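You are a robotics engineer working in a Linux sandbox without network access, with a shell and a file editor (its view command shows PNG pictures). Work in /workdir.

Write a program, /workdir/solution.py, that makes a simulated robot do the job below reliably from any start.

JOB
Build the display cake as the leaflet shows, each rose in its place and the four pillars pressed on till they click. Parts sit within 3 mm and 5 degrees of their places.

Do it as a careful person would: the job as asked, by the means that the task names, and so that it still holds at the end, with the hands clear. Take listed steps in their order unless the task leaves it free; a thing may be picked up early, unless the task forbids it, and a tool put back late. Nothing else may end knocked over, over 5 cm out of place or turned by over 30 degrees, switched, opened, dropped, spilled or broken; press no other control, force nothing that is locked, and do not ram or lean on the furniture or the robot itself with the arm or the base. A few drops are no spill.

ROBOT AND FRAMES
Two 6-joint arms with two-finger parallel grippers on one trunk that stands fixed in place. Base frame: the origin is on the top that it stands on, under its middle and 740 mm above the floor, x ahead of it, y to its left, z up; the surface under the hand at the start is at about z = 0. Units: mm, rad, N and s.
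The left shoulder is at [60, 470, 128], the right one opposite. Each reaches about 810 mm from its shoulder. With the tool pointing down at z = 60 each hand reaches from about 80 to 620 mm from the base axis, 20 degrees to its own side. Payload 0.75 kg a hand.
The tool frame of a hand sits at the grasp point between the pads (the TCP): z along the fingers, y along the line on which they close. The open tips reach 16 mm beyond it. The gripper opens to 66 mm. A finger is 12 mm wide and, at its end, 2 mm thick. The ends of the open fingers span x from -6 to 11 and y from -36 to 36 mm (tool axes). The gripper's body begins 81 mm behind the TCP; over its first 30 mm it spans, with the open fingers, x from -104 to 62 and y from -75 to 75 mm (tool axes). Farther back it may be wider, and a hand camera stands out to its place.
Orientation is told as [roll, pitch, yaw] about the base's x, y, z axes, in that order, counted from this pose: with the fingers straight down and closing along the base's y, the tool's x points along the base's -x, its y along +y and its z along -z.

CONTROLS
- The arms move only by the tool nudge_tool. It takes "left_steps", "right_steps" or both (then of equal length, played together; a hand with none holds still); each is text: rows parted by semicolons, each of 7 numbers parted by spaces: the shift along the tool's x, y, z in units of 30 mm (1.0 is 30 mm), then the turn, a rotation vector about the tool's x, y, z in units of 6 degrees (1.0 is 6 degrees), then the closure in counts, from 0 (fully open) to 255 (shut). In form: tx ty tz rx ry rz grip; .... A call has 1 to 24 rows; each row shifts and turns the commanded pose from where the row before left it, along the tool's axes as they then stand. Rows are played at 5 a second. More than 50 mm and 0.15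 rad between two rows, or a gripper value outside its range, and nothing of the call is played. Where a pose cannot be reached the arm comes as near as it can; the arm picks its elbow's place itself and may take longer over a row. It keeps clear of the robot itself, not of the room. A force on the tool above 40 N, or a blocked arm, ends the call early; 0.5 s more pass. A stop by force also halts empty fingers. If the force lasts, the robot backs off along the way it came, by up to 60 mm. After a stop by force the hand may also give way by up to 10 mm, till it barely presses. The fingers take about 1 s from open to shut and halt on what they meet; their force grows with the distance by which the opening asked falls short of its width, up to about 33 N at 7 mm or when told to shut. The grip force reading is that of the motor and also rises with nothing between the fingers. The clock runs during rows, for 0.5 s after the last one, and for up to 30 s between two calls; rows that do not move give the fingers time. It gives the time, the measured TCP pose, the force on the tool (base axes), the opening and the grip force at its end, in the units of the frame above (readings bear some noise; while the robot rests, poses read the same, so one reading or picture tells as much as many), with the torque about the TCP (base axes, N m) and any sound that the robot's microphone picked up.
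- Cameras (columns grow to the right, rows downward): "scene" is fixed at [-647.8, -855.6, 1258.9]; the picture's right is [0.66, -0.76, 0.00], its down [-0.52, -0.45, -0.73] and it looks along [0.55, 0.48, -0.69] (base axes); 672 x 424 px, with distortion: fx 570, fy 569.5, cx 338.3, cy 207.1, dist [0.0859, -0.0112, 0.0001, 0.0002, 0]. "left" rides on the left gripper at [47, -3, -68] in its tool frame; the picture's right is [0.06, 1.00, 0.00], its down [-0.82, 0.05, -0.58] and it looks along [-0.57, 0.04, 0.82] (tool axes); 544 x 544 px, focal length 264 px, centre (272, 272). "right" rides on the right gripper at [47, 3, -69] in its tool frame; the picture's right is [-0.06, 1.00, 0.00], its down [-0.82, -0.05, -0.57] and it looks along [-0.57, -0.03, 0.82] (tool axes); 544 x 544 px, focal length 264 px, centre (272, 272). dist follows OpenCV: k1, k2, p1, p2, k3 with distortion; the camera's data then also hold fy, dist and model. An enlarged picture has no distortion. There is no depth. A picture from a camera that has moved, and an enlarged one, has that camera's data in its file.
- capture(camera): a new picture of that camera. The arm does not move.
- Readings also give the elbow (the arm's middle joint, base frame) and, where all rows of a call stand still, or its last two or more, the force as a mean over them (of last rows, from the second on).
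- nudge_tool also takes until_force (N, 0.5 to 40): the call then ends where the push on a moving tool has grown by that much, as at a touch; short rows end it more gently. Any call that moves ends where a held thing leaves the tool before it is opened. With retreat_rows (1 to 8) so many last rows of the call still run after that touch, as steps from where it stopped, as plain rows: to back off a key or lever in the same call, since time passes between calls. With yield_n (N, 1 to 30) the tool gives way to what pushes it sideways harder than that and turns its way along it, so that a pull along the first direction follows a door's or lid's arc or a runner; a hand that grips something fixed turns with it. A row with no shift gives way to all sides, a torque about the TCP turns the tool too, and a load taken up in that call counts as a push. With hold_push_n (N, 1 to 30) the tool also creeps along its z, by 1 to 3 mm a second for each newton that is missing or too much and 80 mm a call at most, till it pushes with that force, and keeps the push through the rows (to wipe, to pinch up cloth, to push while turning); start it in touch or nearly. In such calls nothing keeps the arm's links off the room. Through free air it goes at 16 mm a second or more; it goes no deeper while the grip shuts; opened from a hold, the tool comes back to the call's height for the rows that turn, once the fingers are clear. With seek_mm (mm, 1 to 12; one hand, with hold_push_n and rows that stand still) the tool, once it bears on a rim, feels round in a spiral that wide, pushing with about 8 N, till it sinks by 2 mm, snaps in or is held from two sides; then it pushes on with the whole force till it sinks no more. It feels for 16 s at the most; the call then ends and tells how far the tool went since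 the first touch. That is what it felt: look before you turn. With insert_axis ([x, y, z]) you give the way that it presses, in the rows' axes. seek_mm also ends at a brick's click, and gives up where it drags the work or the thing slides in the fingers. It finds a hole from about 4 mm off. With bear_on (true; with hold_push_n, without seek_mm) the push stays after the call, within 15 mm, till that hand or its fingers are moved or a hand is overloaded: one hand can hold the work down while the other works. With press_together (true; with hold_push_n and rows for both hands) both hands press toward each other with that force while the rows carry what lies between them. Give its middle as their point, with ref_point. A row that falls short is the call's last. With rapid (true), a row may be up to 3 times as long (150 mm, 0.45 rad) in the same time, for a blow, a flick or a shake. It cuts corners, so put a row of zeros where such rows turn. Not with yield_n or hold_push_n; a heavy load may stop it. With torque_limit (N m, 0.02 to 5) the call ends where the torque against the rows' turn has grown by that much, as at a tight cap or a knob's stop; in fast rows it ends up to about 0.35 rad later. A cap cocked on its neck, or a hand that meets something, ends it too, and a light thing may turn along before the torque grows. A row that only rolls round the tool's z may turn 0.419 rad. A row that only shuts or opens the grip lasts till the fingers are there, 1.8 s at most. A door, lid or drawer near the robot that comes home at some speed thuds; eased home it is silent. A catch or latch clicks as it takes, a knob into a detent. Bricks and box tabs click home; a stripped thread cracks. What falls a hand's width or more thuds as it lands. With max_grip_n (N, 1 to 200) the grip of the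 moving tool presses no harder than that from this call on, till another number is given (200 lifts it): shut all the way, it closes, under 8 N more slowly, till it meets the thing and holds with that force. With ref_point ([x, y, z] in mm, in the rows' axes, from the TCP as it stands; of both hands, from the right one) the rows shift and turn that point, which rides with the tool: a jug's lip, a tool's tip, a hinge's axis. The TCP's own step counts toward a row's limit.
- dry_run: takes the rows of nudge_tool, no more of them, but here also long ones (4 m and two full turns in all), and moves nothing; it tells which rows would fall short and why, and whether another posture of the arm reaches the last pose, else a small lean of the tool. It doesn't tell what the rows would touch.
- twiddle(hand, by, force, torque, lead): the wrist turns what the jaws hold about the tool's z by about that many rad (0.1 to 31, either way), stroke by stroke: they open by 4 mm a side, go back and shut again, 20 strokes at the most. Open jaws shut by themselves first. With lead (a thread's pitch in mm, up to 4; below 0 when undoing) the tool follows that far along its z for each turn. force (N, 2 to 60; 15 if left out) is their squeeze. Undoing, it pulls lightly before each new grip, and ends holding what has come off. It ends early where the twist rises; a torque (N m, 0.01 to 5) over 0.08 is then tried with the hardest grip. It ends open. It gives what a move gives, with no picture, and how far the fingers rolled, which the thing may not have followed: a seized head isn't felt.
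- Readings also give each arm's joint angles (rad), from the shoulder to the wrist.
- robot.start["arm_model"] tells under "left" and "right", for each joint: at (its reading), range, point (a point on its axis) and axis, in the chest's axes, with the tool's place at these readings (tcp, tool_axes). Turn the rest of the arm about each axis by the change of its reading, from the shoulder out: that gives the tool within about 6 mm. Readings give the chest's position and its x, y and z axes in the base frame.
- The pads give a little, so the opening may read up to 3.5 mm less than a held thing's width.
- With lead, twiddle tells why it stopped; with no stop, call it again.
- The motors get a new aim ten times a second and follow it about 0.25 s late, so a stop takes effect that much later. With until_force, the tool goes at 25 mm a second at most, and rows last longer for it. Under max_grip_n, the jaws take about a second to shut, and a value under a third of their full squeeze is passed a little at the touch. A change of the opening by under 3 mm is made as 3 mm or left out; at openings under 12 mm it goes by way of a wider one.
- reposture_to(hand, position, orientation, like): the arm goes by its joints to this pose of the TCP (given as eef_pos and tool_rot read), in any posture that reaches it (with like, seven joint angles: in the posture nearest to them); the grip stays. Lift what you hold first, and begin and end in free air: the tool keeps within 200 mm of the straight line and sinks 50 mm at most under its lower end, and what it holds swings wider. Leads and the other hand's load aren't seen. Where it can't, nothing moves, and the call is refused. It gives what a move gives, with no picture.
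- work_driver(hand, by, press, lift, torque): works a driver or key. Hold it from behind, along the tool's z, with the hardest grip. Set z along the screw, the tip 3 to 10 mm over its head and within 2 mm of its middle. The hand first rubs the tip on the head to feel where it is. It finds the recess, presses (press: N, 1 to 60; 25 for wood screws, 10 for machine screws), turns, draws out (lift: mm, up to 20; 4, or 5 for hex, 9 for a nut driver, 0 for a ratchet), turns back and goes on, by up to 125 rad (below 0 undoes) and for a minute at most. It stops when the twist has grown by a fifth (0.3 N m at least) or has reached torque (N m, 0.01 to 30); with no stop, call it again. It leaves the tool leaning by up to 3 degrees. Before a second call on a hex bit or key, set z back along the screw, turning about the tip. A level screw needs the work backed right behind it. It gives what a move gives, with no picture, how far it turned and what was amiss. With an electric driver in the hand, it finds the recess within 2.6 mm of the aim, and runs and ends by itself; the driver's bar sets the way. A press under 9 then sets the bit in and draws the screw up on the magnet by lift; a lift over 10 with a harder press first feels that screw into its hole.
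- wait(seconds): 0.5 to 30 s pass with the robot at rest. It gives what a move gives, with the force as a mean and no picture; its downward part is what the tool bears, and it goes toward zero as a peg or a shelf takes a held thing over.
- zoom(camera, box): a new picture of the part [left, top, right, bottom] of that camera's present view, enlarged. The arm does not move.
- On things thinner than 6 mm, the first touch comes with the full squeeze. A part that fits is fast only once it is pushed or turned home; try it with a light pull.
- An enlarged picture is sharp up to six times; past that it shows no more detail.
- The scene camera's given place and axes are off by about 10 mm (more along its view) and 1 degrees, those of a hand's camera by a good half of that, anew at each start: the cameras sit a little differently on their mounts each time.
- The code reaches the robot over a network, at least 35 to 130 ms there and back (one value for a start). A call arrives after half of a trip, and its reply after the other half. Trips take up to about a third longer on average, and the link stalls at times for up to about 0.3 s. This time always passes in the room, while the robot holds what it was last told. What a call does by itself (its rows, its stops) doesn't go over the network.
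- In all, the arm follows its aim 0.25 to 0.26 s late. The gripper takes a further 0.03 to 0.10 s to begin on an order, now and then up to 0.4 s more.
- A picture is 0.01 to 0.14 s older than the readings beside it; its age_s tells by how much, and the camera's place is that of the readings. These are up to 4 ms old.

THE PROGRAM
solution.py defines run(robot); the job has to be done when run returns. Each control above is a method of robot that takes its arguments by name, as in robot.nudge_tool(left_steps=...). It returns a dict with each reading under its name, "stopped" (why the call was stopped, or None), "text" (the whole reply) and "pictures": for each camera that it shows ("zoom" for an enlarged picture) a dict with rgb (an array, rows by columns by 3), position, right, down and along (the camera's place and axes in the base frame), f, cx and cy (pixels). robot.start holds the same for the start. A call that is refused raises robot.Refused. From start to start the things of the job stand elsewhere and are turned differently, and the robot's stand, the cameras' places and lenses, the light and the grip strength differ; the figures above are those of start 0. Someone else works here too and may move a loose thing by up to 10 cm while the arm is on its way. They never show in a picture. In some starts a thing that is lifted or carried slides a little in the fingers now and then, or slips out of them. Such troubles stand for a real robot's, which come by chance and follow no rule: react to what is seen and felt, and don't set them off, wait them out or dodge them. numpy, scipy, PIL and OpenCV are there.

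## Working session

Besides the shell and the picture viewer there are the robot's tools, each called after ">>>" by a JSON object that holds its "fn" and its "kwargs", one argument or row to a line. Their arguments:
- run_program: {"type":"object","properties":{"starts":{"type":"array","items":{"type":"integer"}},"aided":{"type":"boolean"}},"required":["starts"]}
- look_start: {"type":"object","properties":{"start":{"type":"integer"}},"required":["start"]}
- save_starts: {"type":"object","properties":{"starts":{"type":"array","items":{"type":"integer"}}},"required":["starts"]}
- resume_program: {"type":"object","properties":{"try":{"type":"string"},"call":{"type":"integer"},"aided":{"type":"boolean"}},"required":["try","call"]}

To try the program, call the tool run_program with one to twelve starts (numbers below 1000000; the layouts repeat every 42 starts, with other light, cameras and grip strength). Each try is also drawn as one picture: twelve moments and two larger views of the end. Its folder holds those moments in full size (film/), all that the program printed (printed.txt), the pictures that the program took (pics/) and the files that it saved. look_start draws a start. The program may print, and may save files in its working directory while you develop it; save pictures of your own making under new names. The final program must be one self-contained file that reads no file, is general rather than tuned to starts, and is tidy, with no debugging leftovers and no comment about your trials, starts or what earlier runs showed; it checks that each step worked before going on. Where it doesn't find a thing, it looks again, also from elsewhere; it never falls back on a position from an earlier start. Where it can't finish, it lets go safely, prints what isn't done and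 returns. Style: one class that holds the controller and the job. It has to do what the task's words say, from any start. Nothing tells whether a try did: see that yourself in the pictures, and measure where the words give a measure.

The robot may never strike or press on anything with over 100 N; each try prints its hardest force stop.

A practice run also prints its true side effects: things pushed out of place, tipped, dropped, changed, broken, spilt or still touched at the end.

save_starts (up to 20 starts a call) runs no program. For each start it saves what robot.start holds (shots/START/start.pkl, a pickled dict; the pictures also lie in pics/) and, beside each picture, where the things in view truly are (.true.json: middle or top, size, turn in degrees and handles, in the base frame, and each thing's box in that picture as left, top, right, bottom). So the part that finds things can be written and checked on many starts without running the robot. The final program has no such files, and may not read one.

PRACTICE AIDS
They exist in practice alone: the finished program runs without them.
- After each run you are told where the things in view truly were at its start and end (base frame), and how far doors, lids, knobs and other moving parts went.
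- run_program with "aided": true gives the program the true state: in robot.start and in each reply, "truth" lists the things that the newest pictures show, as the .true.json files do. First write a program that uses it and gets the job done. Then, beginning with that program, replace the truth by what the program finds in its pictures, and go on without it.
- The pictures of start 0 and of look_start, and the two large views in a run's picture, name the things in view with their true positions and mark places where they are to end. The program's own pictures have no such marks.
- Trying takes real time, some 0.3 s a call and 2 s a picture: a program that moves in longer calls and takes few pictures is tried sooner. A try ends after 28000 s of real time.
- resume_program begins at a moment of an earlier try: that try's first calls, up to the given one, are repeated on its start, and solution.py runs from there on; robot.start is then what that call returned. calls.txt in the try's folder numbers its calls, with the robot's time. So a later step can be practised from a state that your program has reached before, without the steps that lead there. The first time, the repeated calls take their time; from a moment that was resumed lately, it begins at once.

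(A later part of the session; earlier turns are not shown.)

```bash
cd /workdir; sed -n 1480,1909p solution.py
```

```text
            way, spin = np.unravel_index(costs.argmin(), costs.shape)
            moves.append(Record(hand=take.hand, family=take.family, grip=take.grips[way], is_final=take.is_final,
                                target=target @ take.tools[way, spin] @ inverse(take.grips[way]), cost=costs.min()))
        return min((move for move in moves if move.cost < 50), key=lambda move: move.cost, default=None)

    def direct_move(self, item, source, seat):
        return self.best_move(item, self.takes(item, source, True), seat)

    def free_poses(self, item, tilt, count):
        """Some random poses in which a part rests at a tilt on the table, clear of all other things."""
        rests, balls = resting(item.kind, tilt), shape_balls(item.shape)
        poses = shift(*self.random.uniform((120, -420), (480, 420), (count, 2)).T) @ self.random.choice(rests, count)
        return poses[np.min(self.thing_gaps(carry(poses, balls[:, :3]), balls[:, 3], [item]), 0) >= FAR]

    def detour(self, item, seat):
        """A move to a free place on the table from which the part can be brought to its seat.

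        Where there is none, any move will do that brings the part nearer to the middle; else None.
        """
        takes, moves = self.takes(item, item.pose, False), []
        if not takes:
            return None
        for tilt in HANDLING[item.kind].rests:
            for pose in sorted(self.free_poses(item, tilt, 500), key=lambda pose: pose[Y, 3] * item.pose[Y, 3] < 0):
                second = self.direct_move(item, pose, seat)
                first = second and self.best_move(item, takes, pose)
                if first:
                    first.cost += second.cost
                    moves.append(first)
                if len(moves) == 5:
                    return min(moves, key=lambda move: move.cost)
        if moves:
            return min(moves, key=lambda move: move.cost)
        poses = np.vstack([self.free_poses(item, tilt, 200) for tilt in LOOSE[item.kind].tilts])
        moves = (self.best_move(item, takes, pose) for pose in sorted(poses, key=lambda pose: abs(pose[Y, 3])))
        return next(filter(None, moves), None)

    def plan(self, item, seat):
        """The next move for a part: straight to its seat, or first to a better pose on the table."""
        for _ in range(12):
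            move = self.direct_move(item, item.pose, seat) or self.detour(item, seat)
            if not move:
                break
            self.park(OTHER[move.hand])
            self.grip(move.hand, move.family.opening)
            tool = item.pose @ move.grip
            if self.permits(move.hand, shift(z=[150, LIFT, -1.5]) @ tool):
                return move
            self.barred[move.hand].append((tool, 1000))
        return None

    # --- picking up and putting down

    def push_clear(self, item):
        """Pushes a part that can't be gripped away from its neighbours, with the shut fingertips."""
        points, middle = carry(item.pose, shape_balls(item.shape)[:, :3]), middle_of(item.shape, item.pose)
        pushes = []
        for way, hand in itertools.product(turn(Z, np.array(COARSE) * DEG)[:, :3, X], HANDS):
            swept = points + np.linspace(0, LIFT, 6)[:, None, None] * way
            gaps = np.array(self.thing_gaps(swept, np.zeros(len(points)), [item]) + [np.full(6, FAR)])
            if np.any(gaps < np.minimum(gaps[:, :1], 0) - 1) or not self.on_table(swept[-1]).all():
                continue
            tip = middle + (np.min((points - middle) @ way) - 8) * way
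            toward, lean, roll = self.random.uniform(0, (360, 55, 360), (200, 3)).T * DEG
            tools = (shift(*tip[:2], points[:, Z].min() + 9) @ turn(Z, toward) @ turn(Y, lean) @ turn(Z, roll)
                     @ DOWN @ shift(z=-16))
            costs = (self.grip_costs(hand, tools, 1, LIFT) + np.sum(FAR - gaps[:, -1]) / 10
                     + self.grip_costs(hand, shift(*way * LIFT) @ tools, 1, LIFT, [item]))
            pushes.append(Record(cost=costs.min(), hand=hand, tool=tools[costs.argmin()], way=way * LIFT))
        push = min(pushes, key=lambda push: push.cost, default=None)
        if not push or push.cost > 50:
            return
        hand, above = push.hand, shift(z=LIFT) @ push.tool
        self.barred[hand].append((push.tool, 5))
        self.park(OTHER[hand])
        self.grip(hand, 0, 15)
        if self.travel(hand, above):
            if self.settle(hand, above, 3) and self.settle(hand, push.tool, 1.5):
                self.steer(hand, shift(*push.way) @ push.tool, 6)
            self.steer(hand, shift(z=LIFT) @ self.tool(hand))
        self.grip(hand, FULL_OPENING)

    def holds(self, hand):
        """Whether the fingers are still about as far apart as the held part is wide."""
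        return -5 < self.opening[hand] - self.held[hand].family.width < 7

    def pick(self, item, move):
        """Picks a part up and tells whether it is in the hand."""
        hand, middle = move.hand, middle_of(item.shape, item.pose)
        above = shift(z=LIFT) @ item.pose @ move.grip
        if not (self.travel(hand, above) and self.settle(hand, above, 3)):
            return False
        view = self.mask(self.look(hand, middle, 2 * span_of(item.shape)), middle, [item])
        fit = judge([view], item.kind, item.pose, (3, 3, 0.5, 0.01, 0.01, 0.05))
        if fit.score < 0.5:
            return False
        item.pose = fit.pose
        tool = item.pose @ move.grip
        stages = ((22, 2.5), (8, 1.5), (0, 0.8))
        if not all(self.settle(hand, shift(z=height) @ tool, within) for height, within in stages):
            self.steer(hand, above)
            return False
        self.grip(hand, 0, HANDLING[item.kind].squeeze)
        self.held[hand] = Record(kind=item.kind, shape=item.shape, family=move.family,
                                 pose=inverse(self.tool(hand)) @ item.pose)
        self.forget([item])
        if not self.holds(hand):
            self.let_go(hand)
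            return False
        self.steer(hand, above)
        return True

    def measure_in_hand(self, hand):
        """Finds how the part sits in the fingers, from the hand's own camera; tells whether it is there."""
        held = self.held[hand]
        if not self.holds(hand):
            return False
        view = self.look(hand, middle_of(held.shape, self.tool(hand) @ held.pose), 2 * span_of(held.shape))
        view, tool, fits = self.mask(view, skip=[held, *self.things]), self.tool(hand), []
        for angle in (0, 15, -15, 30, -30):
            fits.append(fit_pose([view], held.shape, tool @ turn(Y, angle * DEG) @ held.pose,
                                 (2, 2, 2, 0.1, 0.1, 0.1), (5, 3, 2, 1, 0.7)))
            if fits[-1][1] > 0.7:
                break
        pose, quality = max(fits, key=lambda fit: fit[1])
        if quality > 0.4:
            held.pose = inverse(tool) @ pose
        return quality > 0.4

    def let_go(self, hand):
        """Opens the fingers and lifts them clear; returns the part where it then should be."""
        held, tool = self.held[hand], self.tool(hand)
        self.held[hand] = None
        self.grip(hand, held.family.opening)
        self.steer(hand, shift(z=LIFT) @ tool)
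        item = thing(held.kind, tool @ held.pose)
        self.things.append(item)
        return item

    def lower(self, hand, goal, heights):
        """Lowers the held part through these heights over a pose until it bears; returns the height reached."""
        held, trim = self.held[hand], self.trim[hand]
        for height in heights:
            is_free = self.steer(hand, shift(z=height) @ goal @ inverse(held.pose))
            reached = (self.tool(hand) @ held.pose - goal)[Z, 3]
            bears = reached - height > (1.5 if self.force[hand][Z] > 7 else 6)
            if bears or not (is_free and self.holds(hand)):
                break
        if is_free:
            self.trim[hand] = trim
        return reached

    def put_down(self, hand, pose):
        """Lays the held part on the table at a pose, if it can be brought there."""
        held = self.held[hand]
        if not (self.measure_in_hand(hand) and self.travel(hand, shift(z=LIFT) @ pose @ inverse(held.pose))):
            return
        self.measure_in_hand(hand)
        if all(self.settle(hand, shift(z=height) @ pose @ inverse(held.pose), 1.5) for height in (20, 7)):
            self.lower(hand, pose, (3, 1, 0))
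            self.last_point = self.let_go(hand).pose[:3, 3]

    def give_up(self, hand):
        """Frees a hand: a part that it still holds is laid on a free place of the table."""
        for _ in range(6):
            if not (self.held[hand] and self.holds(hand)):
                break
            self.park(OTHER[hand])
            pose = self.free_place(hand)
            if pose is not None:
                self.put_down(hand, pose)
        if self.held[hand]:
            self.last_point = self.tool(hand)[:3, 3]
            self.forget([self.let_go(hand)])

    def free_place(self, hand):
        """A pose on the table, clear of all things, in which the held part can be put down; or None."""
        held, handling = self.held[hand], HANDLING[self.held[hand].kind]
        for tilt in handling.rests + LOOSE[held.kind].tilts:
            poses = self.free_poses(held, tilt, 200)[:, None] @ turn(Z, np.arange(0, 360, handling.period) * DEG)
            poses = poses.reshape(-1, 4, 4)
            costs = self.grip_costs(hand, poses @ inverse(held.pose), held.family.opening, LIFT, least=0.5)
            if np.isfinite(costs).any():
                return poses[costs.argmin()]
        return None

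    # --- fitting a part

    def move_cake(self, pose):
        moved = standing(pose) @ inverse(self.cake.pose)
        for item in self.built:
            item.pose = moved @ item.pose

    def follow_cake(self):
        """Draws the hands back and finds the cake again, since someone has moved it."""
        views = []
        for hand in HANDS:
            self.park(hand)
        for hand in HANDS:
            views.append(self.overview(hand, *self.cake.pose[:2, 3]))
            self.park(hand)
        views = [self.mask(view, skip=self.things) for view in views if view]
        if views:
            pose, quality = trace_cake(views, merged(self.built, self.cake.pose), self.cake.pose)
            if quality > 0.5:
                self.move_cake(pose)

    def register(self, views):
        """Finds the cake, with all that is on it, in views and corrects their poses by it.

        Where the views show that it is gone, it is looked for, and False is returned.
        """
        shape = merged(self.built, self.cake.pose)
        masked = [self.mask(view, self.cake.pose[:3, 3] + (0, 0, PLATE_TOP), self.built) for view in views]
        if sum(len(outline_points(view, shape, self.cake.pose)[0]) for view in masked) < 30:
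            return True
        pose, quality = fit_pose(masked, shape, self.cake.pose, (2, 2, 0.01, 1e-4, 1e-4, 0.003), (4, 3, 2, 1))
        if quality < 0.4:
            self.follow_cake()
            return False
        self.move_cake(pose)
        for view, clear in zip(views, masked):
            seen, _ = fit_pose([clear], shape, self.cake.pose, (0.6, 0.6, 0.6, 0.003, 0.003, 0.003), (1.5, 1, 0.6))
            view.pose = self.cake.pose @ inverse(seen) @ view.pose
        return True

    def measure_over_cake(self, hands, item, pose):
        """A part's pose over the cake as the hands' cameras see it, and the fit's quality."""
        middle = middle_of(item.shape, pose)
        aim = (middle + np.r_[pose[:2, 3], PLATE_TOP]) / 2
        views = [self.look(hand, aim, 150 + middle[Z] - PLATE_TOP) for hand in hands]
        if not self.register(views):
            return pose, 0.0
        masked = [self.mask(view, middle, [item]) for view in views]
        spread = (2, 2, 2, 0.06, 0.06, 0.06)
        if item.kind == "upper plate" and pose[Z, 3] > PLATE_TOP + PILLAR_HEIGHT + 1:
            pose = turned_to_pins(masked, fit_pose(masked, item.shape[:2], pose, spread, (4, 2, 1))[0])
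        return fit_pose(masked, item.shape, pose, spread, (4, 2, 1, 0.6))

    def measure_held(self, hand, hands):
        """Measures the held part over the cake; returns how far off it was thought to be (infinite: not seen)."""
        self.rest(1.0)
        held, tool = self.held[hand], self.tool(hand)
        pose, quality = self.measure_over_cake(hands, held, tool @ held.pose)
        if quality < 0.45:
            return np.inf
        held.pose, before = inverse(tool) @ pose, held.pose
        return apart(before, held.pose, 30)

    def handiest_turn(self, hand, place):
        """Of the turns in which the held part fits a place, the one that suits the arm best; or None.

        Once the part is over the cake, it is turned only for a clear gain.
        """
        held, handling = self.held[hand], HANDLING[self.held[hand].kind]
        places = place @ turn(Z, np.arange(0, 360, handling.period) * DEG)
        tools = self.cake.pose @ places @ inverse(held.pose)
        costs = self.grip_costs(hand, tools, held.family.opening, handling.depth + HOVER / 2, least=-0.5)
        costs[0] -= length((tools[0] - self.tool(hand))[:2, 3]) < 40
        return places[costs.argmin()] if np.isfinite(costs.min()) else None

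    def watch(self, hand, place):
        """Brings the other hand's camera to where it sees the held part from the side, and measures the part.

        Returns the hands whose cameras see it, or None.
        """
        held, handling = self.held[hand], HANDLING[self.held[hand].kind]
        self.measure_in_hand(hand)
        if not (self.holds(hand) and self.register([self.look(hand, carry(self.cake.pose, [place[:3, 3]])[0], 250)])):
            return None
        seat = self.cake.pose @ place
        tool = seat @ inverse(held.pose)
        self.claim[hand] = list(self.joints_for(hand, shift(z=[-10, 15, LIFT + 10]) @ tool))
        is_there = self.take_viewpoint(OTHER[hand], seat[:3, 3] + (0, 0, handling.depth + 8), (150, 240),
                                       handling.watch, across=azimuth_of((tool @ self.eye(hand))[:3, Z]), clear=25,
                                       skip=self.known(*TOPS))
        self.claim[hand] = None
        if is_there:
            self.measure_held(hand, HANDS)
            return HANDS
        return None if held.kind == "upper plate" else [hand]

    def fit_part(self, hand, place):
        """Fits the held part to a place (in the cake's frame); returns the hands that see it there, or None.

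        When it has missed its seat repeatedly, the aim is varied a little.
        """
        held, hands = self.held[hand], None
        depth = HANDLING[held.kind].depth

        def hover(height):
            return shift(*aside, depth + height) @ self.cake.pose @ place @ inverse(held.pose)

        if not self.measure_in_hand(hand):
            return None
        for attempt in range(9):
            aside = self.random.uniform(-1.5, 1.5, 2) * (attempt > 3)
            place = self.handiest_turn(hand, place) if self.holds(hand) else None
            if place is None:
                break
            if not hands or apart(self.tool(hand), hover(14), 120) > 40:
                self.park(OTHER[hand])
                is_over = any(self.holds(hand) and self.travel(hand, hover(height)) for height in (HOVER, HOVER / 2))
                hands = self.watch(hand, place) if is_over else None
            elif (self.settle(hand, hover(12), 2) and self.measure_held(hand, hands) < 6
                  and self.settle(hand, hover(5), 1) and self.measure_held(hand, hands) < 2.5
                  and self.settle(hand, hover(3), 0.6) and self.insert(hand, hands, place, aside)):
                return hands
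            else:
                self.settle(hand, shift(z=max(hover(14)[Z, 3] - self.tool(hand)[Z, 3], 0)) @ self.tool(hand), 3)
        return None

    def insert(self, hand, hands, place, aside):
        """Lowers the held part into its seat, presses a pillar home, and tells whether the part sits."""
        held, clicks = self.held[hand], self.clicks
        depth = HANDLING[held.kind].depth
        reached = self.lower(hand, shift(*aside) @ self.cake.pose @ place, np.r_[depth - 1.5:1:-3, 0, 0])
        is_in = reached < depth - 4 and self.holds(hand)
        if held.kind == "pillar":
            return self.clicks > clicks or (is_in and self.press(hand))
        return (is_in and np.isfinite(self.measure_held(hand, hands))
                and self.sits(self.tool(hand) @ held.pose, place, held.kind, 1.5))

    def press(self, hand):
        """Presses the held part straight down, harder and harder, until it clicks; then eases off."""
        start, clicks = self.joints[hand] + self.trim[hand], self.clicks
        foot = self.tool(hand) @ self.held[hand].pose
        nearby = self.tool(hand, self.joints[hand] + np.eye(6) * 1e-3) @ self.held[hand].pose
        levers = (foot - nearby)[:, Z, 3] * 1e3
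        for force in range(3, 28, 3):
            goal = start + force * levers / JOINT_STIFFNESS + JOINT_FRICTION * np.tanh(levers / 30)
            is_free = self.play(hand, np.linspace(self.command[hand], goal, 3)[1:])
            has_slid = (foot - self.tool(hand) @ self.held[hand].pose)[Z, 3] > 6
            if self.clicks > clicks or has_slid or not is_free:
                break
        self.drive(hand, self.joints[hand], 10)
        return self.clicks > clicks

    def sits(self, pose, place, kind, slack=1.0):
        """Whether a part at this pose is in its place."""
        off = inverse(self.cake.pose @ place) @ pose
        period = HANDLING[kind].period
        turned = abs((heading(off) / DEG + period / 2) % period - period / 2) if period > 15 else 0
        return length(off[:3, 3]) < 2.2 * slack and max(tilt_of(off), turned) < 3.5 * slack

    # --- the job

    def add(self, kind, place):
        """Puts a part of a kind in its place (in the cake's frame); tells whether it sits there."""
        item, self.barred, self.knocks = None, {hand: [] for hand in HANDS}, 0
        for _ in range(14):
            if self.knocks > 2:
                break
            seat = self.cake.pose @ place
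            item = item or self.locate(kind, seat)
            move = item and self.plan(item, seat)
            is_held = move and self.pick(item, move)
            if item and not move:
                self.push_clear(item)
            if move and not is_held:
                self.barred[move.hand].append((item.pose @ move.grip, 2))
            item = hands = None
            if not is_held:
                continue
            if move.is_final:
                hands = self.fit_part(move.hand, place)
            else:
                self.put_down(move.hand, move.target)
            if not hands:
                if self.held[move.hand] and self.holds(move.hand):
                    self.barred[move.hand].append((move.target @ move.grip, 1))
                self.give_up(move.hand)
                continue
            item = self.let_go(move.hand)
            item.pose, quality = self.measure_over_cake(hands, item, item.pose)
            if kind == "pillar":  # Its click has told that it is home.
                item.pose, quality = self.cake.pose @ place, 1.0
            if quality > 0.45 and self.sits(item.pose, place, kind):
                self.built.append(item)
                return True
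            if quality <= 0.45:
                self.forget([item])
                item, self.last_point = None, seat[:3, 3]
        return False

    def over(self, height):
        """A place over the part that was fitted last, at a height of the cake."""
        return shift(*(inverse(self.cake.pose) @ self.built[-1].pose)[:2, 3], height)

    def steps(self, order):
        """The leaflet's steps: which part goes where, in the cake's frame."""
        yield "red rose", shift(z=PLATE_TOP - STEM)
        for kind, socket in zip(order, SOCKETS):
            yield kind, shift(*socket, TIER_TOP + 0.75 - STEM)
        for peg in sorted(PEGS, key=lambda peg: -length(carry(self.cake.pose, [(*peg, 0)])[0] - SHOULDER["right"])):
            yield "pillar", shift(*peg, PLATE_TOP)
        yield "upper plate", shift(z=PLATE_TOP + PILLAR_HEIGHT - PIN)
        yield "top tier", self.over(PLATE_TOP + PILLAR_HEIGHT + UPPER_PLATE)
        yield "topper", self.over(PLATE_TOP + PILLAR_HEIGHT + UPPER_PLATE + TOP_TIER - PLUG)

    def build(self):
        """Does the job, step by step; returns what kept it from finishing, or None."""
        if not self.prepare():
            return "the bottom tier wasn't found"
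        if not any(self.survey() for _ in range(3)):
            return "the leaflet wasn't found"
        order = self.read_leaflet()
        if not order:
            return "the leaflet couldn't be read"
        for kind, place in self.steps(order):
            if not self.add(kind, place):
                return f"the {kind} couldn't be found or put in its place"
        return None

    def run(self):
        """Builds the cake, then frees the hands, draws them back and tells what isn't done."""
        try:
            trouble = self.build()
        except Exception as error:  # Whatever has gone wrong, the hands still have to let go safely.
            trouble = f"the work broke off with {error!r}"
        for hand in HANDS:
            self.give_up(hand)
            self.park(hand)
        fitted = [item.kind for item in self.built]
        left = ", ".join(kind for kind in HANDLING if fitted.count(kind) < LOOSE[kind].count)
        print(f"Not done, since {trouble}. Still to be fitted: {left}." if trouble else "The cake is built.")


def run(robot):
    CakeBuilder(robot).run()
```

```bash
cd /workdir; cat dev/hooks.py; ls -t dev | head; cat dev/x11.py; cat dev/x10.py; cat dev/ev.sh; cat dev/fake.py | head -60
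```

```text
# ======================= development hooks
import pickle, time, traceback, os
np.set_printoptions(precision=2,suppress=True,linewidth=220)
def brief(pose):
    z=pose[:3,Z]; return '%s tilt %.1f az %.0f head %.1f'%(np.round(pose[:3,3],1),np.arccos(np.clip(z[2],-1,1))/DEG,np.arctan2(z[1],z[0])/DEG,heading(pose)/DEG)
def tw(p): return np.round(untwist(p)*[1,1,1,57.3,57.3,57.3],1)
def traced(name,show=lambda s,r,*a,**k:r,pre=None):
    def f(s,*a,**k):
        if pre: s.log('>',name,pre(s,*a,**k))
        t=time.process_time(); r=getattr(CakeBuilder,name)(s,*a,**k); t=time.process_time()-t
        s.log(name,show(s,r,*a,**k),'(%.0fs cpu)'%t if t>5 else ''); return r
    return f
LASTQ=[0]; _fit_pose=fit_pose
def fit_pose(*a,**k):
    r=_fit_pose(*a,**k); LASTQ[0]=r[1]; return r
class Dev(CakeBuilder):
    def __init__(s,robot,load=None):
        s.lf=open('log.txt','w'); s.nv=0; s.ncall=-1; os.makedirs('views',exist_ok=True); s.trace=[]
        if load:
            state,start=pickle.load(open(load,'rb')); s.claim=dict.fromkeys(HANDS); s.lens={h:start['pictures'][h] for h in HANDS}
            s.built=[state['cake']]; s.clicks=s.knocks=0; vars(s).update(state); s.robot=robot; s.ncall-=1; s.note(robot.start)
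            for t in s.things+[h for h in s.held.values() if h]:
                if t.kind in SHAPES: t.shape=SHAPES[t.kind]
                vars(t).setdefault('is_sure',True); vars(t).setdefault('score',1)
        else:
            robot.start["pictures"]=robot.start.get("pictures") or pickle.load(open("/workdir/shots/0/start.pkl","rb"))["pictures"]
            for h in HANDS: robot.start["pictures"].setdefault(h,pickle.load(open("/workdir/shots/0/start.pkl","rb"))["pictures"][h])
            super().__init__(robot)
        s.t0=time.time()
    def log(s,*a):
        print('[%d %.0f v%d]'%(s.ncall,s.reply['clock'],s.nv),*a,file=s.lf); s.lf.flush()
    def note(s,reply):
        super().note(reply); s.ncall+=1
        if hasattr(s,'command'): s.trace.append((s.ncall,dict(s.command),dict(s.joints),{k:v for k,v in reply.items() if k!='pictures'}))
        lines=[l for l in reply['text'].split('\n') if not l.startswith(('left_','right_','chest','clock')) and 'joints allow' not in l]
        if 'passed its limit' in reply['text'] and s.ncall>0 and not globals().get('TOUGH'): s.log(lines); raise RuntimeError('force stop')
        if reply.get('stopped') or any(w in reply['text'] for w in ('out of reach','sound','click','thud','heard')): s.log('NOTE',reply.get('stopped'),lines)
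    def look(s,hand,point=None,width=None):
        v=super().look(hand,point,width); s.ncall+=1; v.id=s.nv; s.nv+=1
        d=dict(vars(v)); d['rgb']=np.round(v.rgb/s.balance[hand]).astype(np.uint8); d['balance']=s.balance[hand]; d['state']=s.state()
        pickle.dump(d,open('views/%03d.pkl'%v.id,'wb')); return v
    def state(s):
        d={k:v for k,v in vars(s).items() if k not in('robot','lf','reply','trace')}
        d['lens']={h:{**l,'rgb':np.zeros((len(l['rgb']),0))} for h,l in s.lens.items()}; return d
    def save(s,name): pickle.dump((s.state(),{'pictures':s.state()['lens']}),open(name+'.pkl','wb')); s.log('SAVED',name)
    def sight_cake(s,view,sightings):
        r=super().sight_cake(view,sightings); s.sightings=sightings
        if not r: s.log('cake not seen',view.hand)
        else: sightings[-1].id=view.id
        return r
    def travel(s,hand,tool):
        ok=super().travel(hand,tool)
        if not ok: s.log('travel failed',hand,tool[:3,3])
        return ok
    def report_cal(s):
        top=shift(z=PLATE_TOP)
        for h in HANDS:
            r=np.array([untwist(inverse(s.cake.pose@top)@s.tool(h,x.joints)@s.eye(h)@x.cake@top) for x in s.sightings if x.hand==h])
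            e=s.errors[h]; s.log(h,len(r),'rms',np.sqrt((r**2).mean(0))*[1,1,1,1e3,1e3,1e3],'off',e[:6]/DEG,'cam',e[11:14],e[14:]/DEG)
        s.log('cake',brief(s.cake.pose))
    def report_things(s):
        for t in s.known(*LOOSE,'leaflet'): s.log('  ',t.kind,np.round(middle_of(t.shape,t.pose)),brief(t.pose))
    def prepare(s):
        r=super().prepare(); s.log('prepare',r,'misfit',s.misfit); s.report_cal(); s.save('cal'); return r
    def survey(s):
        r=super().survey(); s.log('survey',r,s.table.ravel()); s.report_things(); s.save('survey'); return r
    def add(s,kind,place):
        n=len(s.built); s.save('step%d'%n); s.log('=====',kind); s.place=place; r=super().add(kind,place); s.log('add',kind,r); return r
    def review(s,views):
        before=s.loose(); super().review(views)
        for t in before:
            if not among(t,s.things): s.log('  lost',t.kind,brief(t.pose))
        for t in s.loose():
            if not among(t,before): s.log('  found',t.kind,brief(t.pose))
    def spot_near(s,views,kind,points):
        t=time.process_time(); r=super().spot_near(views,kind,points)
        s.log('spot_near',kind,len(views),len(points),[(brief(f.pose),round(f.score,2)) for f in sorted(r,key=lambda f:-f.score)[:2]],'%.0fs'%(time.process_time()-t)); return r
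    read_leaflet=traced('read_leaflet'); follow_cake=traced('follow_cake',lambda s,r:brief(s.cake.pose),lambda s:brief(s.cake.pose))
    inspect=traced('inspect',lambda s,r,i:r and brief(r.pose))
    plan=traced('plan',lambda s,r,*a:r and (r.hand,r.is_final,float(r.family.width),float(r.family.opening),float(round(r.cost,2)),'grip',brief(r.grip),'target',brief(r.target)))
    pick=traced('pick',lambda s,r,i,m:(r,s.opening[m.hand],s.reply[m.hand+'_gripper_force']))
    watch=traced('watch'); push_clear=traced('push_clear',pre=lambda s,i:brief(i.pose))
    lower=traced('lower',lambda s,r,h,seat,*a:(float(round(r,1)),tw(inverse(seat)@s.tool(h)@s.held[h].pose),s.force[h]))
    def press(s,hand):
        s.pressing=True; r=super().press(hand); s.pressing=False; s.log('press',r); return r
    def play(s,hand,path,**o):
        r=super().play(hand,path,**o)
        if getattr(s,'pressing',0):
            off=inverse(s.cake.pose@s.place)@s.tool(hand)@s.held[hand].pose
            s.log('   pressing',np.round(off[:3,3],1),'lean',np.round(off[:2,Z]/DEG,1),s.force[hand],np.round((s.command[hand]-s.joints[hand])*1e3),s.opening[hand])
        return r
    def permits(s,hand,tools):
        r=super().permits(hand,tools); s.ncall+=1
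        if not r: s.log('not permitted',hand,brief(tools[-1]))
        return r
    fit_part=traced('fit_part'); put_down=traced('put_down',pre=lambda s,h,p:brief(p)); insert=traced('insert')
    def give_up(s,hand):
        if s.held[hand]:
            s.log('GIVE UP',hand,s.opening[hand]); s.nfail=getattr(s,'nfail',0)+1
            if s.nfail>globals().get('PATIENCE',2): raise RuntimeError('too many')
        super().give_up(hand)
    def handiest_turn(s,hand,place):
        r=super().handiest_turn(hand,place)
        if r is None or not np.allclose(r,place): s.log('turn changed',None if r is None else round(heading(inverse(place)@r)/DEG))
        return r
    def measure_in_hand(s,hand):
        p=s.held[hand].pose; r=super().measure_in_hand(hand); s.log('in hand',r,'%.2f'%LASTQ[0],'moved',tw(inverse(p)@s.held[hand].pose),'open',s.opening[hand]); return r
    def measure_over_cake(s,hands,item,pose):
        cake=s.cake.pose; r=super().measure_over_cake(hands,item,pose); off=inverse(s.cake.pose@s.place)@r[0]
        s.log('over cake q=%.2f'%r[1],'at',np.round(off[:3,3],1),'lean',np.round(off[:2,Z]/DEG,1),'head %.1f'%(heading(off)/DEG),'surprise',tw(inverse(pose)@r[0]),'cake moved',tw(inverse(cake)@s.cake.pose)[[0,1,5]]); return r
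def run(robot):
    c=Dev(robot,globals().get('LOAD'))
    try: experiment(c)
    except Exception: c.log(traceback.format_exc()); print(traceback.format_exc()[-600:])
    c.log('real time',time.time()-c.t0,'cpu',time.process_time()); pickle.dump(c.trace,open('trace.pkl','wb')); c.save('end')
final.sh
t77.py
t76.py
x11.py
t75.py
t73.py
t74.py
t72.py
t71.py
t70.py
PATIENCE=20; TOUGH=True
def experiment(c):
    first=list(c.things)
    c.prepare(); c.survey(); c.take_stock()
    block=c.known('block')[0]
    ys=[-95,-35,25,90]; kinds=['red rose','pink rose','yellow rose','white rose']
    inb=[k for k in kinds if abs(c.known(k)[0].pose[2,3]-8)<3 and tilt_of(c.known(k)[0].pose)<10]
    if inb: c.log('already in block',inb)
    else:
      for kind,y in zip(np.random.default_rng(int(block.pose[0,3]*10)).permutation(kinds),ys):
        kind=str(kind); h=(heading(block.pose)+np.pi/2)%np.pi-np.pi/2
        seat=shift(*block.pose[:2,3])@turn(Z,h)@shift(0,y,8); c.place=inverse(c.cake.pose)@seat
        if length((seat-c.cake.pose)[:2,3])<130: continue
        for _ in range(4):
            item=c.locate(kind,seat); move=item and c.plan(item,seat)
            if not move: break
            if not c.pick(item,move): continue
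            if not move.is_final: c.put_down(move.hand,move.target); c.give_up(move.hand); continue
            hand=move.hand; held=c.held[hand]; goal=move.target; c.measure_in_hand(hand)
            if c.travel(hand,shift(z=44)@goal@inverse(held.pose)):
                c.measure_in_hand(hand)
                for z,w in ((28,2),(20,1),(18,.6)): c.settle(hand,shift(z=z)@goal@inverse(held.pose),w)
                if c.lower(hand,goal,np.r_[14.5:1:-3,0,0])<4: c.let_go(hand); c.log('PUT IN BLOCK',kind,y); break
                c.steer(hand,shift(z=40)@c.tool(hand))
            c.give_up(hand)
    for h in HANDS: c.park(h)
    c.log('######## afresh'); c.things=first+[c.cake]; c.table=WORK_AREA; Dev.prepare=lambda s:True; c.barred={h:[] for h in HANDS}
    c.run()
PATIENCE=40; TOUGH=True
CHANCE=0.45
_pick=Dev.pick; _play=Dev.play; _add=Dev.add
def add(s,kind,place):
    s.armed=s.rng.random()<CHANCE; return _add(s,kind,place)
def pick(s,item,move):
    r=_pick(s,item,move)
    s.drop_in=int(s.rng.uniform(1,36)) if r and s.armed else None
    return r
def play(s,hand,path,**o):
    n=getattr(s,'drop_in',None)
    if n is None or not s.held[hand]: return _play(s,hand,path,**o)
    if len(path)<n:
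        s.drop_in-=len(path); return _play(s,hand,path,**o)
    s.drop_in=None; s.armed=False
    if not _play(s,hand,path[:n],**o): return False
    s.log('INJECTED DROP',s.held[hand].kind,brief(s.tool(hand)@s.held[hand].pose),'from cake',length((s.tool(hand)-s.cake.pose)[:2,3]))
    s.closure[hand]=int(np.clip(255*(1-(s.opening[hand]+14)/66),0,255)); _play(s,hand,np.array([s.command[hand]]*2))
    s.closure[hand]=255; _play(s,hand,np.array([s.command[hand]]*2))
    s.command[hand],s.trim[hand]=s.joints[hand],np.zeros(6)
    return False
Dev.add=add; Dev.pick=pick; Dev.play=play
def experiment(c):
    c.rng=np.random.default_rng(int(abs(c.reply['left_eef_pos'][0]*10)))
    c.run()
#!/bin/bash
for d in "$@"; do echo "## $d $(grep -c 'insert False' $d/log.txt) failed inserts, $(grep -c '> put_down' $d/log.txt) put downs, $(grep 'real time' $d/log.txt | awk '{print int($6)" real",int($8)" cpu"}')"; grep -E "INJECT|follow_cake|misfit|GIVE|lost|NOTE|travel failed|not permitted|cake not seen|spot_near|plan None|inspect None|pick \(False|watch None|push_clear|press False|in hand False|Error|add .* False" $d/log.txt | grep -v "heard: snap'\]" | cut -c1-${W:-150}; done
# quick offline smoke test with a fake robot (no pictures of substance)
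import pickle,sys,numpy as np,os
os.chdir('/tmp'); src=open('/workdir/solution.py').read(); exec(src)
st=pickle.load(open('/workdir/shots/0/start.pkl','rb'))
class R:
    start=st; Refused=Exception
    def __init__(s): s.T={h:shift(*st[h+'_eef_pos'])@twist(np.r_[0,0,0,Rotation.from_euler('xyz',st[h+'_tool_rot']).as_rotvec()])@DOWN for h in HANDS}; s.M={h:inverse(s.T[h])@camera_pose(st['pictures'][h]) for h in HANDS}
    def rep(s):
        r=dict(st)
        for h in HANDS: r[h+'_eef_pos']=s.T[h][:3,3]; r[h+'_tool_rot']=Rotation.from_matrix((s.T[h]@DOWN)[:3,:3]).as_euler('xyz')
        return r
    def nudge_tool(s,**k):
        for h in HANDS:
            for row in k.get(h+'_steps','').split(';'):
                if row: v=np.array(row.split(),float)[:6]*np.repeat([30,6*DEG],3); assert length(v[:3])<50 and length(v[3:])<.15,v; s.T[h]=s.T[h]@twist(v)
        return s.rep()
    def wait(s,**k): return s.rep()
    def pic(s,h,z=1,o=(0,0)):
        C=s.T[h]@s.M[h]; v=Record(pose=C,f=264.4*z,centre=(np.array([272.,272])-o)*z,rgb=np.zeros((544,544,3)))
        L=draw(v,SHAPES['bottom tier'],shift(330,20)@turn(Z,.05))[0]; col={'board':(150,120,40),'pearl':(200,190,170),'brown':(90,55,45),'white':(210,205,200),'hole':(20,20,20)}
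        rgb=cv2.GaussianBlur(np.array([col[p.colour] for p in SHAPES['bottom tier']]+[(70,120,125)],np.uint8)[L],(0,0),.7)
        return dict(rgb=rgb,position=C[:3,3],right=C[:3,0],down=C[:3,1],along=C[:3,2],f=v.f,cx=v.centre[0],cy=v.centre[1])
    def capture(s,camera): return {'pictures':{camera:s.pic(camera)}}
    def zoom(s,camera,box): return {'pictures':{'zoom':s.pic(camera,544/(box[2]-box[0]),box[:2])}}
run(R()); print(open('log.txt').read()[-2500:])
```

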